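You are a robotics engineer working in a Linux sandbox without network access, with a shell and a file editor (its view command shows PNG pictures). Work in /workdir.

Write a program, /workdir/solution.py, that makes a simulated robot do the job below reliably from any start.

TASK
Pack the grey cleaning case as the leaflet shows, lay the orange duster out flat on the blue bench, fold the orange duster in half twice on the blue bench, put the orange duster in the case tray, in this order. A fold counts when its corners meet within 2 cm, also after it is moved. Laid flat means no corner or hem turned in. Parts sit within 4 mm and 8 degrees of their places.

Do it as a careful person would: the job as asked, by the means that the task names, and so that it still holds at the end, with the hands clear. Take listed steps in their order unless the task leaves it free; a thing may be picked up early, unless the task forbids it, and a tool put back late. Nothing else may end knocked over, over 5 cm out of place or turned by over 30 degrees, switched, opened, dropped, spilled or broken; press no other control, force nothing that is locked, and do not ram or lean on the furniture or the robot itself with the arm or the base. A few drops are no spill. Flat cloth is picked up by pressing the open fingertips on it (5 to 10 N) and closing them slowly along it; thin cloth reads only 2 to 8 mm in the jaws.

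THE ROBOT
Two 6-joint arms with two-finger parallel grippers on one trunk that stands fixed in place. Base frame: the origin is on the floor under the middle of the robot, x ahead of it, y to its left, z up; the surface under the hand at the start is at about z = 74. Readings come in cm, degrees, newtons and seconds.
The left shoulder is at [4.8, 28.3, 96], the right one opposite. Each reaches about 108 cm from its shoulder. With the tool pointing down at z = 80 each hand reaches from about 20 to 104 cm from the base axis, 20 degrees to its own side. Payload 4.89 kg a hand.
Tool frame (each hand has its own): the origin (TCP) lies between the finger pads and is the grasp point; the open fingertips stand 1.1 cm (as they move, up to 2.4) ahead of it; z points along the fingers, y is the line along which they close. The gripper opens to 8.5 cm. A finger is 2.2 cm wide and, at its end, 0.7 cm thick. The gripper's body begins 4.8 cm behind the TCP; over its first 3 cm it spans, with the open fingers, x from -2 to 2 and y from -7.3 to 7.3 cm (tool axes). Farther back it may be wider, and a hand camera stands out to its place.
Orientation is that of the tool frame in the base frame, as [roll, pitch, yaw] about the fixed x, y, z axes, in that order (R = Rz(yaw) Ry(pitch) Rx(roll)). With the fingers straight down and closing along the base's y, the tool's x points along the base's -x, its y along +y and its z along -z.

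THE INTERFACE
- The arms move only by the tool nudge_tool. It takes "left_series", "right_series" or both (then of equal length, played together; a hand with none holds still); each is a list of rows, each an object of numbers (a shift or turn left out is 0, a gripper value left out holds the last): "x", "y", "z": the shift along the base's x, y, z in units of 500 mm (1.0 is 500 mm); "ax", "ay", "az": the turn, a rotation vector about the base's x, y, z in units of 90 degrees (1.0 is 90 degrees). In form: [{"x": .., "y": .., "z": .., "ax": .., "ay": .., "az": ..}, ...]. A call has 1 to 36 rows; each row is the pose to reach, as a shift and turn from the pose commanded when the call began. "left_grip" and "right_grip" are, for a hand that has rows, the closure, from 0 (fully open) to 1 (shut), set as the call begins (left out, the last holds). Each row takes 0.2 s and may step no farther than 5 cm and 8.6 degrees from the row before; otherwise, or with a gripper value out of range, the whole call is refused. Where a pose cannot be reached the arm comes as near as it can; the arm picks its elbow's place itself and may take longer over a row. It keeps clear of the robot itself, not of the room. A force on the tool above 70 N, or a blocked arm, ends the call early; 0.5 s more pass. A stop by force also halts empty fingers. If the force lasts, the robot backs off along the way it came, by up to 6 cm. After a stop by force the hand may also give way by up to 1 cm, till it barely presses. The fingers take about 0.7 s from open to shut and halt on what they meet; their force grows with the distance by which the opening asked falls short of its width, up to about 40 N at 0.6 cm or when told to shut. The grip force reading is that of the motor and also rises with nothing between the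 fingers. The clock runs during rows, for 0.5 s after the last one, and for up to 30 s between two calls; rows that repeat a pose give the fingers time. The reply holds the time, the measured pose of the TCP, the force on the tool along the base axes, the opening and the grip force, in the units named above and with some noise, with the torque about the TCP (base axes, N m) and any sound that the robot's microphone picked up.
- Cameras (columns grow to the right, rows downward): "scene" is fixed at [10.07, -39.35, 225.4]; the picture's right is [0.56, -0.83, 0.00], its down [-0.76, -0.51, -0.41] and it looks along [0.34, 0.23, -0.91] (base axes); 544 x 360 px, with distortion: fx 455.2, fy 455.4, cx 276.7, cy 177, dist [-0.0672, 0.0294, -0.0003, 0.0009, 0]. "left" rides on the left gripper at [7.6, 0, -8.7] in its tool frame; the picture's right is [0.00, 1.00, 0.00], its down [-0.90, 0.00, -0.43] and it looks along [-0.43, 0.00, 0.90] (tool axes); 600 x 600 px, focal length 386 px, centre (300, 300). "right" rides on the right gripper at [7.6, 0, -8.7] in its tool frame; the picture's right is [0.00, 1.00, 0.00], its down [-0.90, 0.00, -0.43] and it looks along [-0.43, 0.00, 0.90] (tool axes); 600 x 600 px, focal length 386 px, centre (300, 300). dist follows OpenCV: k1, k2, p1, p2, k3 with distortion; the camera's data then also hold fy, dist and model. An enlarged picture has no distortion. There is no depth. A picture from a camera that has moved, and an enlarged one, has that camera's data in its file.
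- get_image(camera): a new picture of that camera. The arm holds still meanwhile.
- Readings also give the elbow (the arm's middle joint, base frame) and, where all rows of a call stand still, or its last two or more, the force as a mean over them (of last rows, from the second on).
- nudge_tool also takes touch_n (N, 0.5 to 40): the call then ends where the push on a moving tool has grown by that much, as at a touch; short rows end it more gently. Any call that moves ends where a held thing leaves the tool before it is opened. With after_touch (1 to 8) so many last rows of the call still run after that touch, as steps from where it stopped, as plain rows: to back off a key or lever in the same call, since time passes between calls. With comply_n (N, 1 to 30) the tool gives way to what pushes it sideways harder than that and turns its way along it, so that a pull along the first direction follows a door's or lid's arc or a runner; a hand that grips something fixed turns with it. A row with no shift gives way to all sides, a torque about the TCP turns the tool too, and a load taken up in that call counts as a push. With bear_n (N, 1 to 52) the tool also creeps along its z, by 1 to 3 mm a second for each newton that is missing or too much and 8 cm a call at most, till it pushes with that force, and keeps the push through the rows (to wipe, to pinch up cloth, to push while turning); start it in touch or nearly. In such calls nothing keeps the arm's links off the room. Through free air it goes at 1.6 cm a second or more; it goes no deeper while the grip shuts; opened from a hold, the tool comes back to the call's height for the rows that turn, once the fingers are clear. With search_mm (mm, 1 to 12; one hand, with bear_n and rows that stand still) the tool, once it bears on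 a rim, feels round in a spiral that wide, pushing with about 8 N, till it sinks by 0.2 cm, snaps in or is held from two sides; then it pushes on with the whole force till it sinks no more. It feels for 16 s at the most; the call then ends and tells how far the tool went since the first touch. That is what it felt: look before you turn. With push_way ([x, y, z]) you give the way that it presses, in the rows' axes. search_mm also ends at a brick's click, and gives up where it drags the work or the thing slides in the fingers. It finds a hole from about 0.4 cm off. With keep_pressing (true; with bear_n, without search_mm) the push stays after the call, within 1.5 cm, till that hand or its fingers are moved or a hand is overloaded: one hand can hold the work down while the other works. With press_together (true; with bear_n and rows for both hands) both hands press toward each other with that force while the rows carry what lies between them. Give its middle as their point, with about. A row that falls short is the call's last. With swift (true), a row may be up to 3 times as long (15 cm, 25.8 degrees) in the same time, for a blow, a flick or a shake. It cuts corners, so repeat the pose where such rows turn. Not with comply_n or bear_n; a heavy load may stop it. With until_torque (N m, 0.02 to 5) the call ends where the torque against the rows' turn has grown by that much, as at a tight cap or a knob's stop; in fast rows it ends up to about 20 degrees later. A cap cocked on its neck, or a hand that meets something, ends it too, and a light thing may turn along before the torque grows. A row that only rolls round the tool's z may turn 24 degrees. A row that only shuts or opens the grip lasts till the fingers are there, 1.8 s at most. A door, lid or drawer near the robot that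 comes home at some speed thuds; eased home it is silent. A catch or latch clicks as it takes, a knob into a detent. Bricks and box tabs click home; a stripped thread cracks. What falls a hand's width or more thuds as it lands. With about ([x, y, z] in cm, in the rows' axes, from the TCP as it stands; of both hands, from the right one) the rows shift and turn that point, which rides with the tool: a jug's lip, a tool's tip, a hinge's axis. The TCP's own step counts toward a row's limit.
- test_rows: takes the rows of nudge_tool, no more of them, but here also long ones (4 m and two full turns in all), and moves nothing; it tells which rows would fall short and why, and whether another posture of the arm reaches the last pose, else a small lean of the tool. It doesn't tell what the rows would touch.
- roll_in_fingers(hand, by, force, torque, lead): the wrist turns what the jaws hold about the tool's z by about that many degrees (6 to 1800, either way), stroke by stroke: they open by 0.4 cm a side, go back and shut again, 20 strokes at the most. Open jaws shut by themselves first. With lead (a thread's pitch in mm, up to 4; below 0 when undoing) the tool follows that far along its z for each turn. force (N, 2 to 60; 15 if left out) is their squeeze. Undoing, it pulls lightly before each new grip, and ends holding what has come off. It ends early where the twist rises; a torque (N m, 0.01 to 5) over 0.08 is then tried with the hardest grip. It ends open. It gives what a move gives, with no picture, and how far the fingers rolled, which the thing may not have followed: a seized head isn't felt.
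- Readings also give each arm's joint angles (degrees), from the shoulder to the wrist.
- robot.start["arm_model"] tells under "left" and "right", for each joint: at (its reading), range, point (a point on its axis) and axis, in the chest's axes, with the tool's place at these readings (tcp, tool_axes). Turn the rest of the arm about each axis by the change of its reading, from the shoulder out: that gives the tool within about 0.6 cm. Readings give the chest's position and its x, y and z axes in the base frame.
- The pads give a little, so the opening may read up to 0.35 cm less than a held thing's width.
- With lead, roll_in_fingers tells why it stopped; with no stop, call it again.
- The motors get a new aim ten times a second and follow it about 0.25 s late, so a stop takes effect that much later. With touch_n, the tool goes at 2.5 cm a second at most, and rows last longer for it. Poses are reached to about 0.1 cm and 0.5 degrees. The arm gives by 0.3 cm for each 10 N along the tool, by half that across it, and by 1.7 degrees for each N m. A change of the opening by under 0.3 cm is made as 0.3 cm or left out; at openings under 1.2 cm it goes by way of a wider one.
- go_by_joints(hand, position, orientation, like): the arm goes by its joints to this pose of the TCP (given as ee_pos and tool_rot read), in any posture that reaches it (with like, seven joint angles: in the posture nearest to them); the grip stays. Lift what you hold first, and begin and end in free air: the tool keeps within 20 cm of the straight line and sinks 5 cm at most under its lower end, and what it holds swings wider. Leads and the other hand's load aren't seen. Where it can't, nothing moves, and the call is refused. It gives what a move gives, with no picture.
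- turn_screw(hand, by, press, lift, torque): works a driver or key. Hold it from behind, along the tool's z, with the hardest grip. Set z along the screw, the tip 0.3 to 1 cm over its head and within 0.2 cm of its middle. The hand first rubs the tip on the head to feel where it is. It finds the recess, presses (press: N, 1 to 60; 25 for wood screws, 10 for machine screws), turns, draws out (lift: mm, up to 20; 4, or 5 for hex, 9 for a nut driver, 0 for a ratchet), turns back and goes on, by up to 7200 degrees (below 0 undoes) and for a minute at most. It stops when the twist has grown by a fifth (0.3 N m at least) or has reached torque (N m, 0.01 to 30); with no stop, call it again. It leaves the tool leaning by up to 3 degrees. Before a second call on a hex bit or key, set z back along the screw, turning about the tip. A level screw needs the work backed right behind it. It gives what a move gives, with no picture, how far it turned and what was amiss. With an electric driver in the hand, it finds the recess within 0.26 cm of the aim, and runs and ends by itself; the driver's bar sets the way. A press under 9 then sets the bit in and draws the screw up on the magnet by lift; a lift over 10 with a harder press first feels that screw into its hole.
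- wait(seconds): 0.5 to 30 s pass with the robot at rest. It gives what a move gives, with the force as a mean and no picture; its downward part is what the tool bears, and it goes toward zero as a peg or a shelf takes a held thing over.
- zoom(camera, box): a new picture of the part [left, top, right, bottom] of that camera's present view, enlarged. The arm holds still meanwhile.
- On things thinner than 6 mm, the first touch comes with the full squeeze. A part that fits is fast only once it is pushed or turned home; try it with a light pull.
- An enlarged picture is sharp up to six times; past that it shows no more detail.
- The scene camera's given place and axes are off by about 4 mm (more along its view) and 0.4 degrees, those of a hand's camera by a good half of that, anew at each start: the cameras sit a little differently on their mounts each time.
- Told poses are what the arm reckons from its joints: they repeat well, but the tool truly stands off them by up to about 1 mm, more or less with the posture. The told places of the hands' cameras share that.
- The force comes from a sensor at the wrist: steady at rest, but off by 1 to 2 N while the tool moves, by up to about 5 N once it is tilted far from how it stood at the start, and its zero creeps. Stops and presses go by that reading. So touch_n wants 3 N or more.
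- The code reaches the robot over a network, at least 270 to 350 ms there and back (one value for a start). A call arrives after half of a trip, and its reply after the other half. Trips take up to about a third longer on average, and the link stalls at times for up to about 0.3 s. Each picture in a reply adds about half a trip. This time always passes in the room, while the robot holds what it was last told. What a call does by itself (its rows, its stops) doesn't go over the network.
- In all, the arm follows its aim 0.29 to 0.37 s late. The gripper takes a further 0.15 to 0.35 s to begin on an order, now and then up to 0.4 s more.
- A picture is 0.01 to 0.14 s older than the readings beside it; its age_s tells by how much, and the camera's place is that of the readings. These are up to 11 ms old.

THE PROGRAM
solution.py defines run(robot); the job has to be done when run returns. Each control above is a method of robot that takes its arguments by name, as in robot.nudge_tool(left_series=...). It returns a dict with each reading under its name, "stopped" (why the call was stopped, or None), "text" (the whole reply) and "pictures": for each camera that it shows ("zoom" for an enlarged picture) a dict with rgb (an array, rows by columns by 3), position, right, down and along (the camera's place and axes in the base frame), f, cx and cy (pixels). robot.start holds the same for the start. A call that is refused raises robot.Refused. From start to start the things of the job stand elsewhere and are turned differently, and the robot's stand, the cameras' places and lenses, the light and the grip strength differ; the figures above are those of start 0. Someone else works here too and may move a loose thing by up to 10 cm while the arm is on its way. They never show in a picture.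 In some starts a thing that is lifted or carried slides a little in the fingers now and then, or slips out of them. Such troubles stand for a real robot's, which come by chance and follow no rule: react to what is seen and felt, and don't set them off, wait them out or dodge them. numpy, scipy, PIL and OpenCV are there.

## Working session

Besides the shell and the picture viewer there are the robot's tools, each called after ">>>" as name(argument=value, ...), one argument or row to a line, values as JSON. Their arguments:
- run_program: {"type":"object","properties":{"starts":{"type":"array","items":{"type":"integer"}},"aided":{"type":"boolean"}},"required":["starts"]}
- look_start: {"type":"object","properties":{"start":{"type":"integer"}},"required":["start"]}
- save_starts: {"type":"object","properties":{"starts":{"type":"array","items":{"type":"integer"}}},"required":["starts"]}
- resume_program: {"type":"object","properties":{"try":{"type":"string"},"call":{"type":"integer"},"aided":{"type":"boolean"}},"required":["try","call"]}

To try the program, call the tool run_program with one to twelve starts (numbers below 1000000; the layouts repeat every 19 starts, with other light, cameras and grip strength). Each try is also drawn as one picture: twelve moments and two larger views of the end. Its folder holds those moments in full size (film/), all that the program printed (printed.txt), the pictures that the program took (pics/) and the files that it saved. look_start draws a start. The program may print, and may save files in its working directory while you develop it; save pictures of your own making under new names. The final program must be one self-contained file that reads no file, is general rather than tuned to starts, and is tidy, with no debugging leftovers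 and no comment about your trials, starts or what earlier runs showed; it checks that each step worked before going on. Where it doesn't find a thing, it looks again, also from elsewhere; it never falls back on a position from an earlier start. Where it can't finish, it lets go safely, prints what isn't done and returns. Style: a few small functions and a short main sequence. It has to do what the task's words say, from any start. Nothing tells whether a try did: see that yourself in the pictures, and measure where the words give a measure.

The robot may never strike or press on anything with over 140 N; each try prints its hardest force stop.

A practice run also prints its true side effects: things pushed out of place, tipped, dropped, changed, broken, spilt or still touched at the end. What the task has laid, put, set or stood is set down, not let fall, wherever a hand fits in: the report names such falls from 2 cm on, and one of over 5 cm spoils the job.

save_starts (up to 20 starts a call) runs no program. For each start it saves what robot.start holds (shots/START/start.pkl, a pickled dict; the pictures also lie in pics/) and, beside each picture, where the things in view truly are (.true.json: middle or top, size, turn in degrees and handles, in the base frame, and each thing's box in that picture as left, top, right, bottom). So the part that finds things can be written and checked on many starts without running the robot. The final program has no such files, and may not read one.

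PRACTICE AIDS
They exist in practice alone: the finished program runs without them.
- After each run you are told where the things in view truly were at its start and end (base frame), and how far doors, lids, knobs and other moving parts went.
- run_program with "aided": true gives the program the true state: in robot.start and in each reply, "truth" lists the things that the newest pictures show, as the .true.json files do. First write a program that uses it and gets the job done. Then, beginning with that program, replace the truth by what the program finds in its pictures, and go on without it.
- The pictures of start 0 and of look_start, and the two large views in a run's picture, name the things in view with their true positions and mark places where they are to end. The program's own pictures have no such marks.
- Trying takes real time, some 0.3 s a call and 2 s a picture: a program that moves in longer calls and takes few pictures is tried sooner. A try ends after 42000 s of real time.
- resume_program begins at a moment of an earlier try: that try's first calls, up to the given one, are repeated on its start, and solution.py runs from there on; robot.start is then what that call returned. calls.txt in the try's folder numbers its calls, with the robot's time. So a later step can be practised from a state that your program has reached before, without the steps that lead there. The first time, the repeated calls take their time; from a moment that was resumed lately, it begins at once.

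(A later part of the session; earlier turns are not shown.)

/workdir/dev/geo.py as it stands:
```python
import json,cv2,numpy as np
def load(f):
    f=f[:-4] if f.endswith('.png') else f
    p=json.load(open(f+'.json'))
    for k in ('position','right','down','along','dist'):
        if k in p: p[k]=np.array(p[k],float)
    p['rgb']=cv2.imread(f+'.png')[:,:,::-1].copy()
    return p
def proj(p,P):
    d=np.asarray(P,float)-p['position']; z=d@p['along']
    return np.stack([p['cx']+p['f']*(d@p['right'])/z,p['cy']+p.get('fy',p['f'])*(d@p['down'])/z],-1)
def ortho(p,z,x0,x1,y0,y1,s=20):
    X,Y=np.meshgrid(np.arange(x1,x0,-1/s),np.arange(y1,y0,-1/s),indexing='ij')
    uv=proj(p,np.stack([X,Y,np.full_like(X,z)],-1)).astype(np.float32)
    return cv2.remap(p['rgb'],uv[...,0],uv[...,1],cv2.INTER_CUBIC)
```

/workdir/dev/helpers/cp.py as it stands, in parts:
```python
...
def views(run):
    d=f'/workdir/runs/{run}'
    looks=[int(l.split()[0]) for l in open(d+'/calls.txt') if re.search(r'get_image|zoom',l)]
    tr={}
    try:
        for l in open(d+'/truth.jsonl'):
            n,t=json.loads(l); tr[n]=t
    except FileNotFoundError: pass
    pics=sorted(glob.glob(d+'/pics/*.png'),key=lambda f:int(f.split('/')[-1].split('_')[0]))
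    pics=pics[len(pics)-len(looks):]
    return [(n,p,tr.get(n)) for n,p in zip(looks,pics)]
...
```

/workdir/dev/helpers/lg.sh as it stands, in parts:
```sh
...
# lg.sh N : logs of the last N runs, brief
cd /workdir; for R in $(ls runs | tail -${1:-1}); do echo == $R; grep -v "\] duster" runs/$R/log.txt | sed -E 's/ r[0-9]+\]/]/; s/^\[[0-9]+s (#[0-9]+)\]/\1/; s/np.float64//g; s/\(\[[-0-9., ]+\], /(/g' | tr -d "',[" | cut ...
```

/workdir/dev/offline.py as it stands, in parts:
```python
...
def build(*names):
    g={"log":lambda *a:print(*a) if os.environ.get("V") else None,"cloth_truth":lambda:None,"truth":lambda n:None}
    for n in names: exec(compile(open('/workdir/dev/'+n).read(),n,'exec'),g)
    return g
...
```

View /workdir/view/flat_083.png

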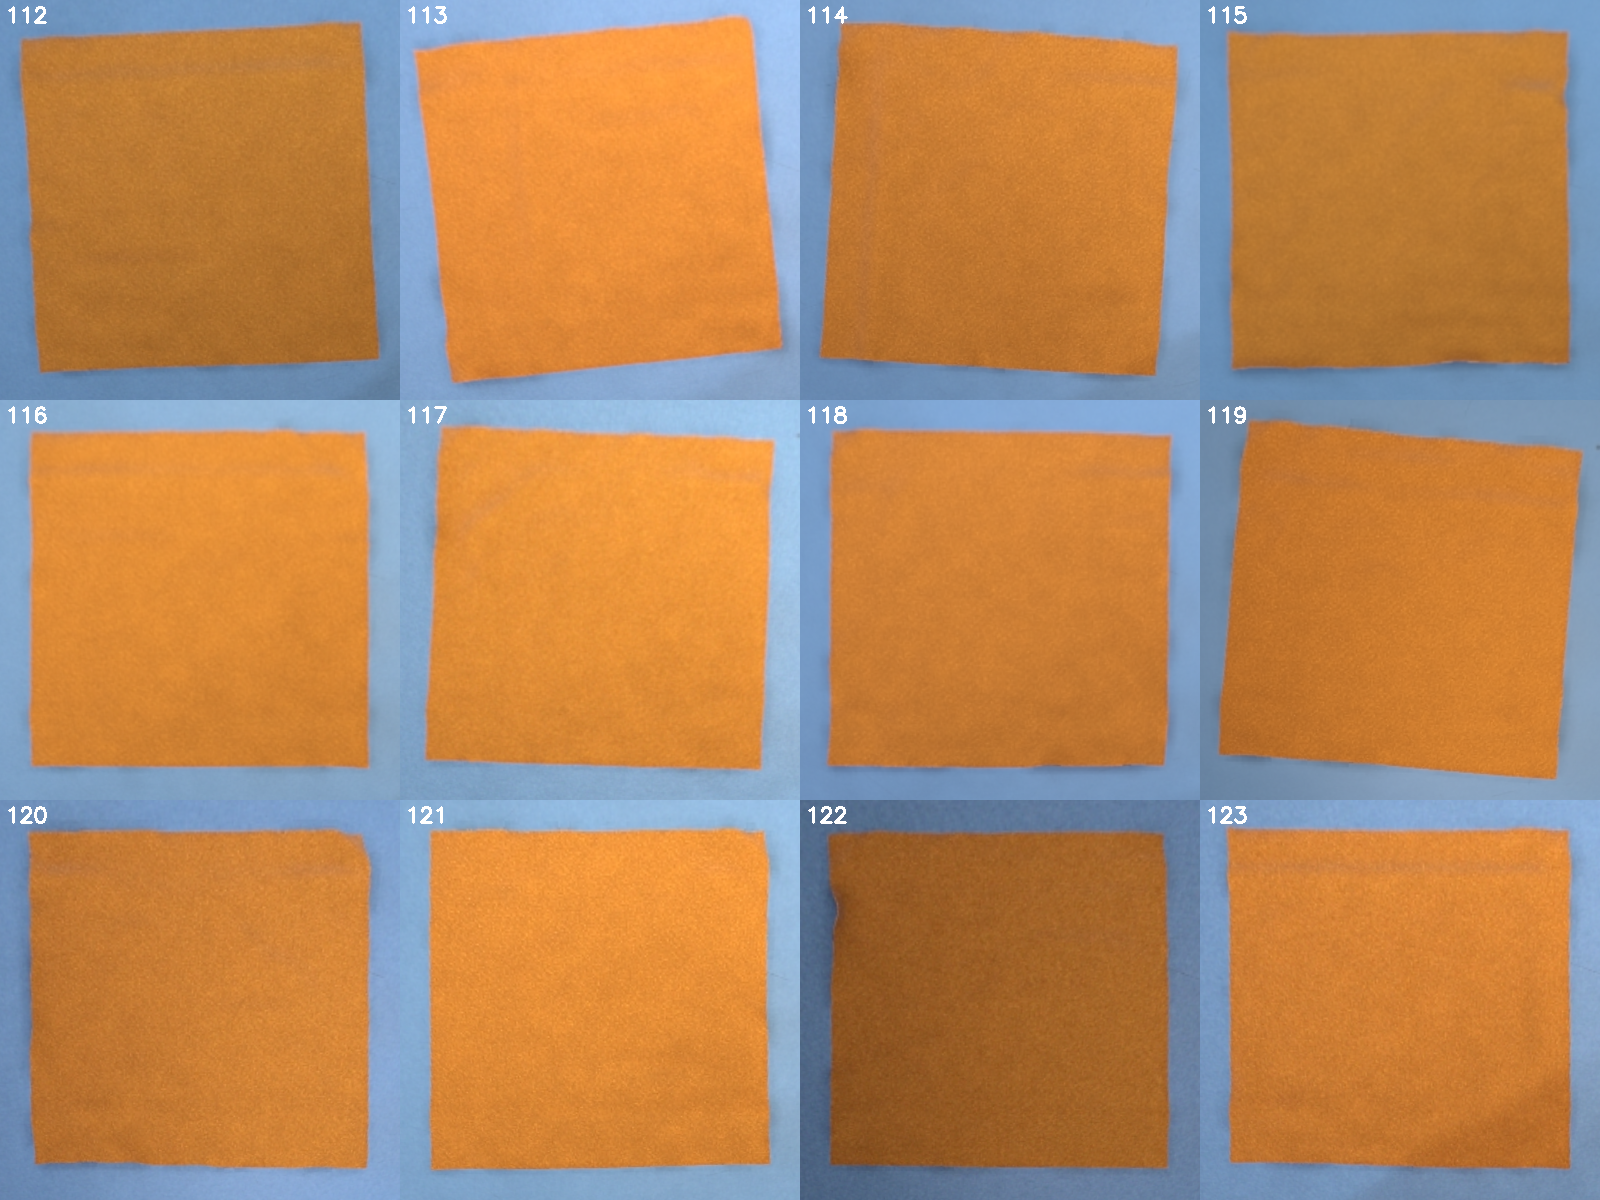

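View /workdir/view/ends_083.png

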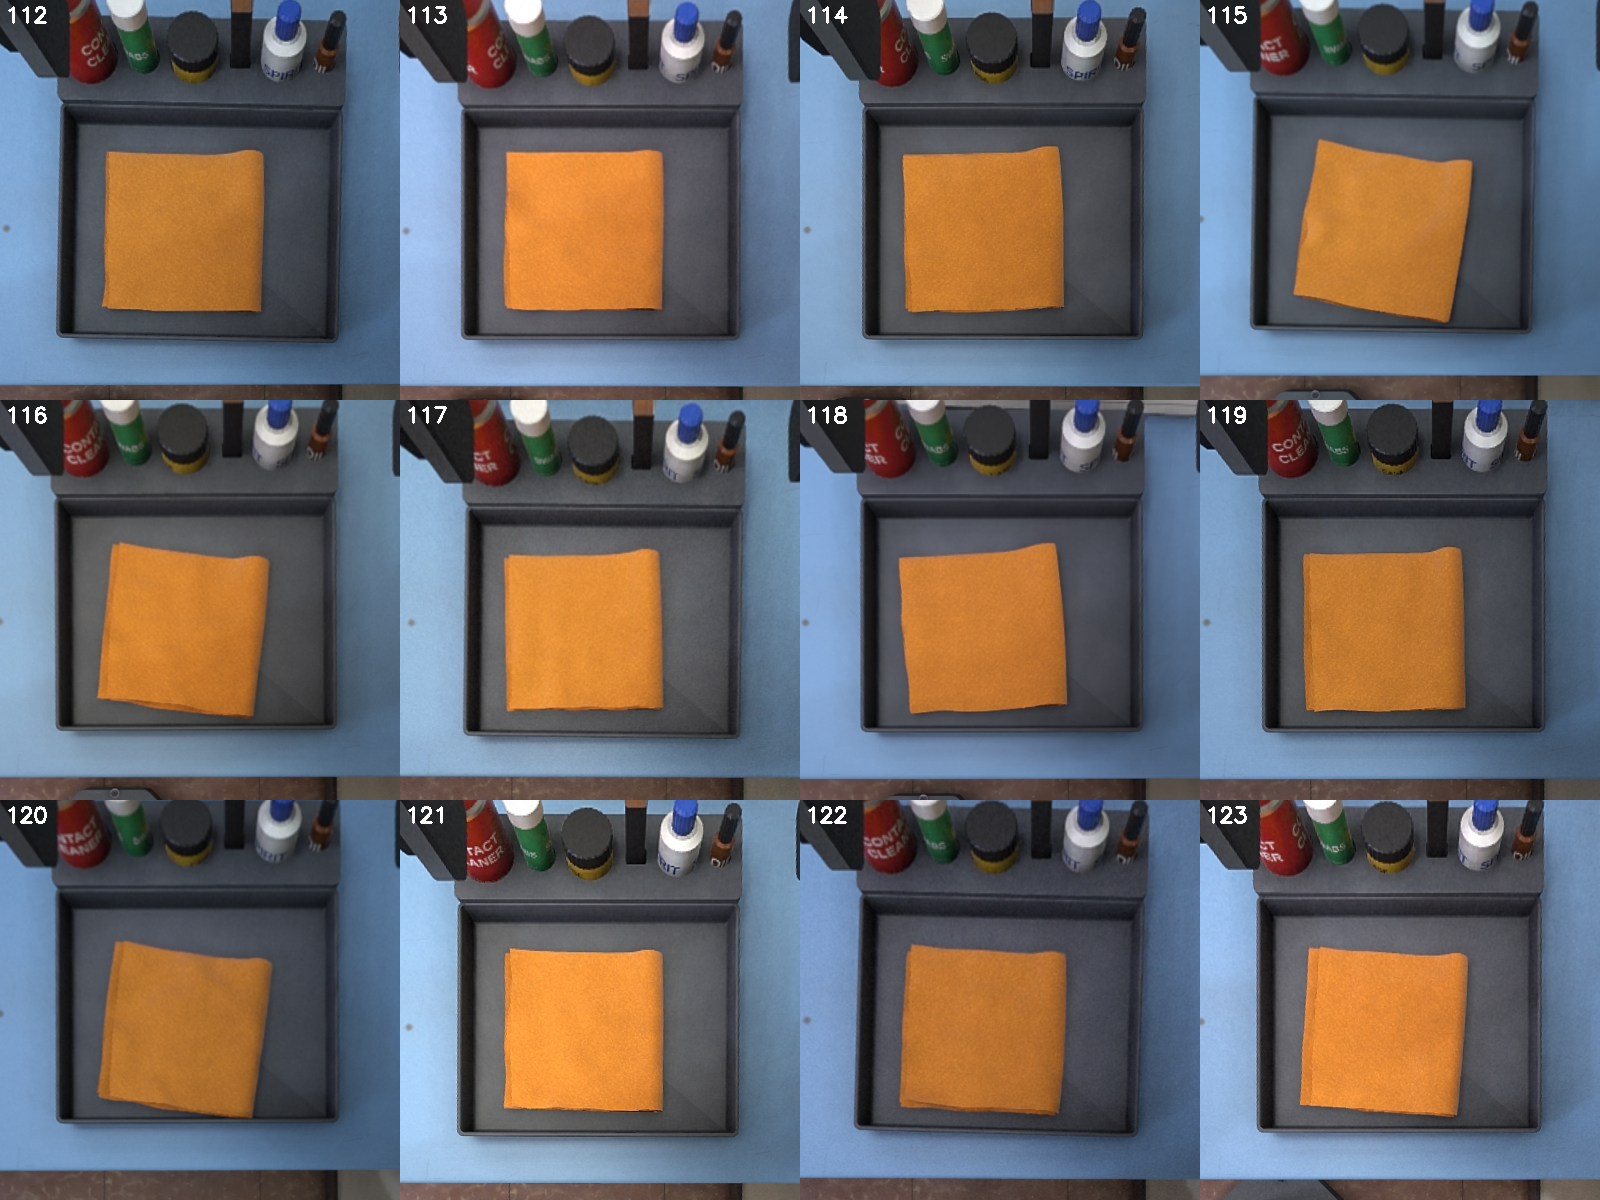

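```bash
cd /tmp; cat > ev.py <<'E'
import sys,os,glob,re; sys.path[:0]=['/tmp','/workdir/dev']; os.chdir('/workdir/dev')
from offline import *
tiles=[]
for d in sorted(glob.glob('/workdir/runs/08[23]_start*')):
    P=[p for p in sorted(glob.glob(d+'/pics/*.png'),key=lambda p:int(os.path.basename(p).split('_')[0])) if '/000_' not in p]
    T=[float(l.split()[1]) for l in open(d+'/calls.txt') if re.search('get_image|zoom',l)]
    assert len(P)==len(T),(d,len(P),len(T))
    for t,name in re.findall(r'After (\d+) s, the (.*?) did not get',open(d+'/printed.txt').read()):
        i=next(k for k in range(len(P)) if T[k]>float(t) and 'left' in P[k])
        print(d[-3:],t,name,'next survey after %.0f s'%(T[i]-float(t)))
        im=cv2.resize(cv2.imread(P[i+1]),(400,400)); cv2.putText(im,f'{d[-3:]} {t}s {name.split()[-1]}',(5,22),0,0.7,(255,255,255),2); tiles.append(im)
tiles+=[tiles[0]*0]*(-len(tiles)%4)
cv2.imwrite('/workdir/view/ev.png',np.vstack([np.hstack(tiles[i:i+4]) for i in range(0,len(tiles),4)]))
E
python3 ev.py; cd /workdir; grep -nE "open\(|import |truth|[^.]log\(" solution.py; grep -l After runs/08[23]_start*/printed.txt | wc -l
```

```text
101 44 contact cleaner can next survey after 12 s
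101 198 polish jar next survey after 19 s
101 352 dusting brush next survey after 14 s
103 230 dusting brush next survey after 14 s
105 46 contact cleaner can next survey after 17 s
105 105 contact cleaner can next survey after 15 s
105 306 dusting brush next survey after 14 s
106 302 spirit bottle next survey after 15 s
112 171 polish jar next survey after 13 s
116 47 contact cleaner can next survey after 20 s
6:from collections import namedtuple
7:from copy import deepcopy
8:from itertools import permutations, product
10:import cv2
11:import numpy as np
12:from scipy.ndimage import distance_transform_edt, gaussian_filter1d, map_coordinates, maximum_filter
13:from scipy.optimize import least_squares
14:from scipy.spatial.transform import Rotation
14
```

View /workdir/view/ev.png

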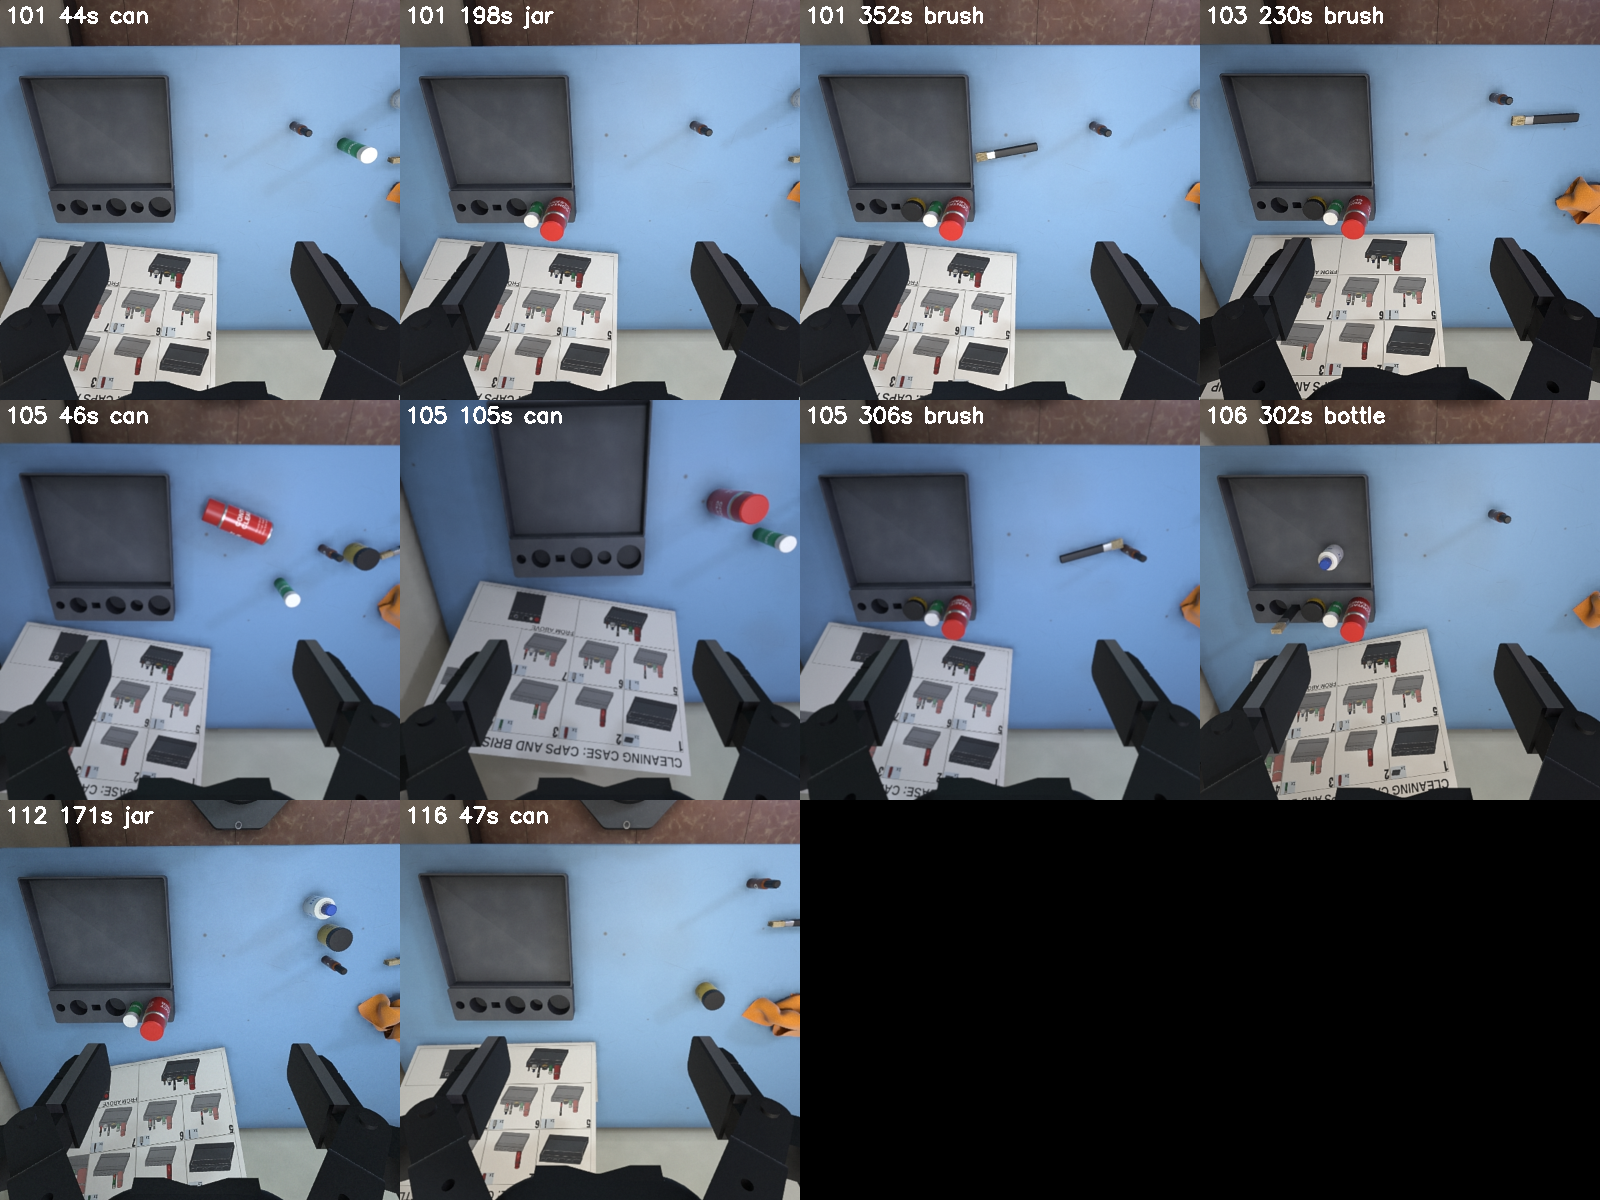

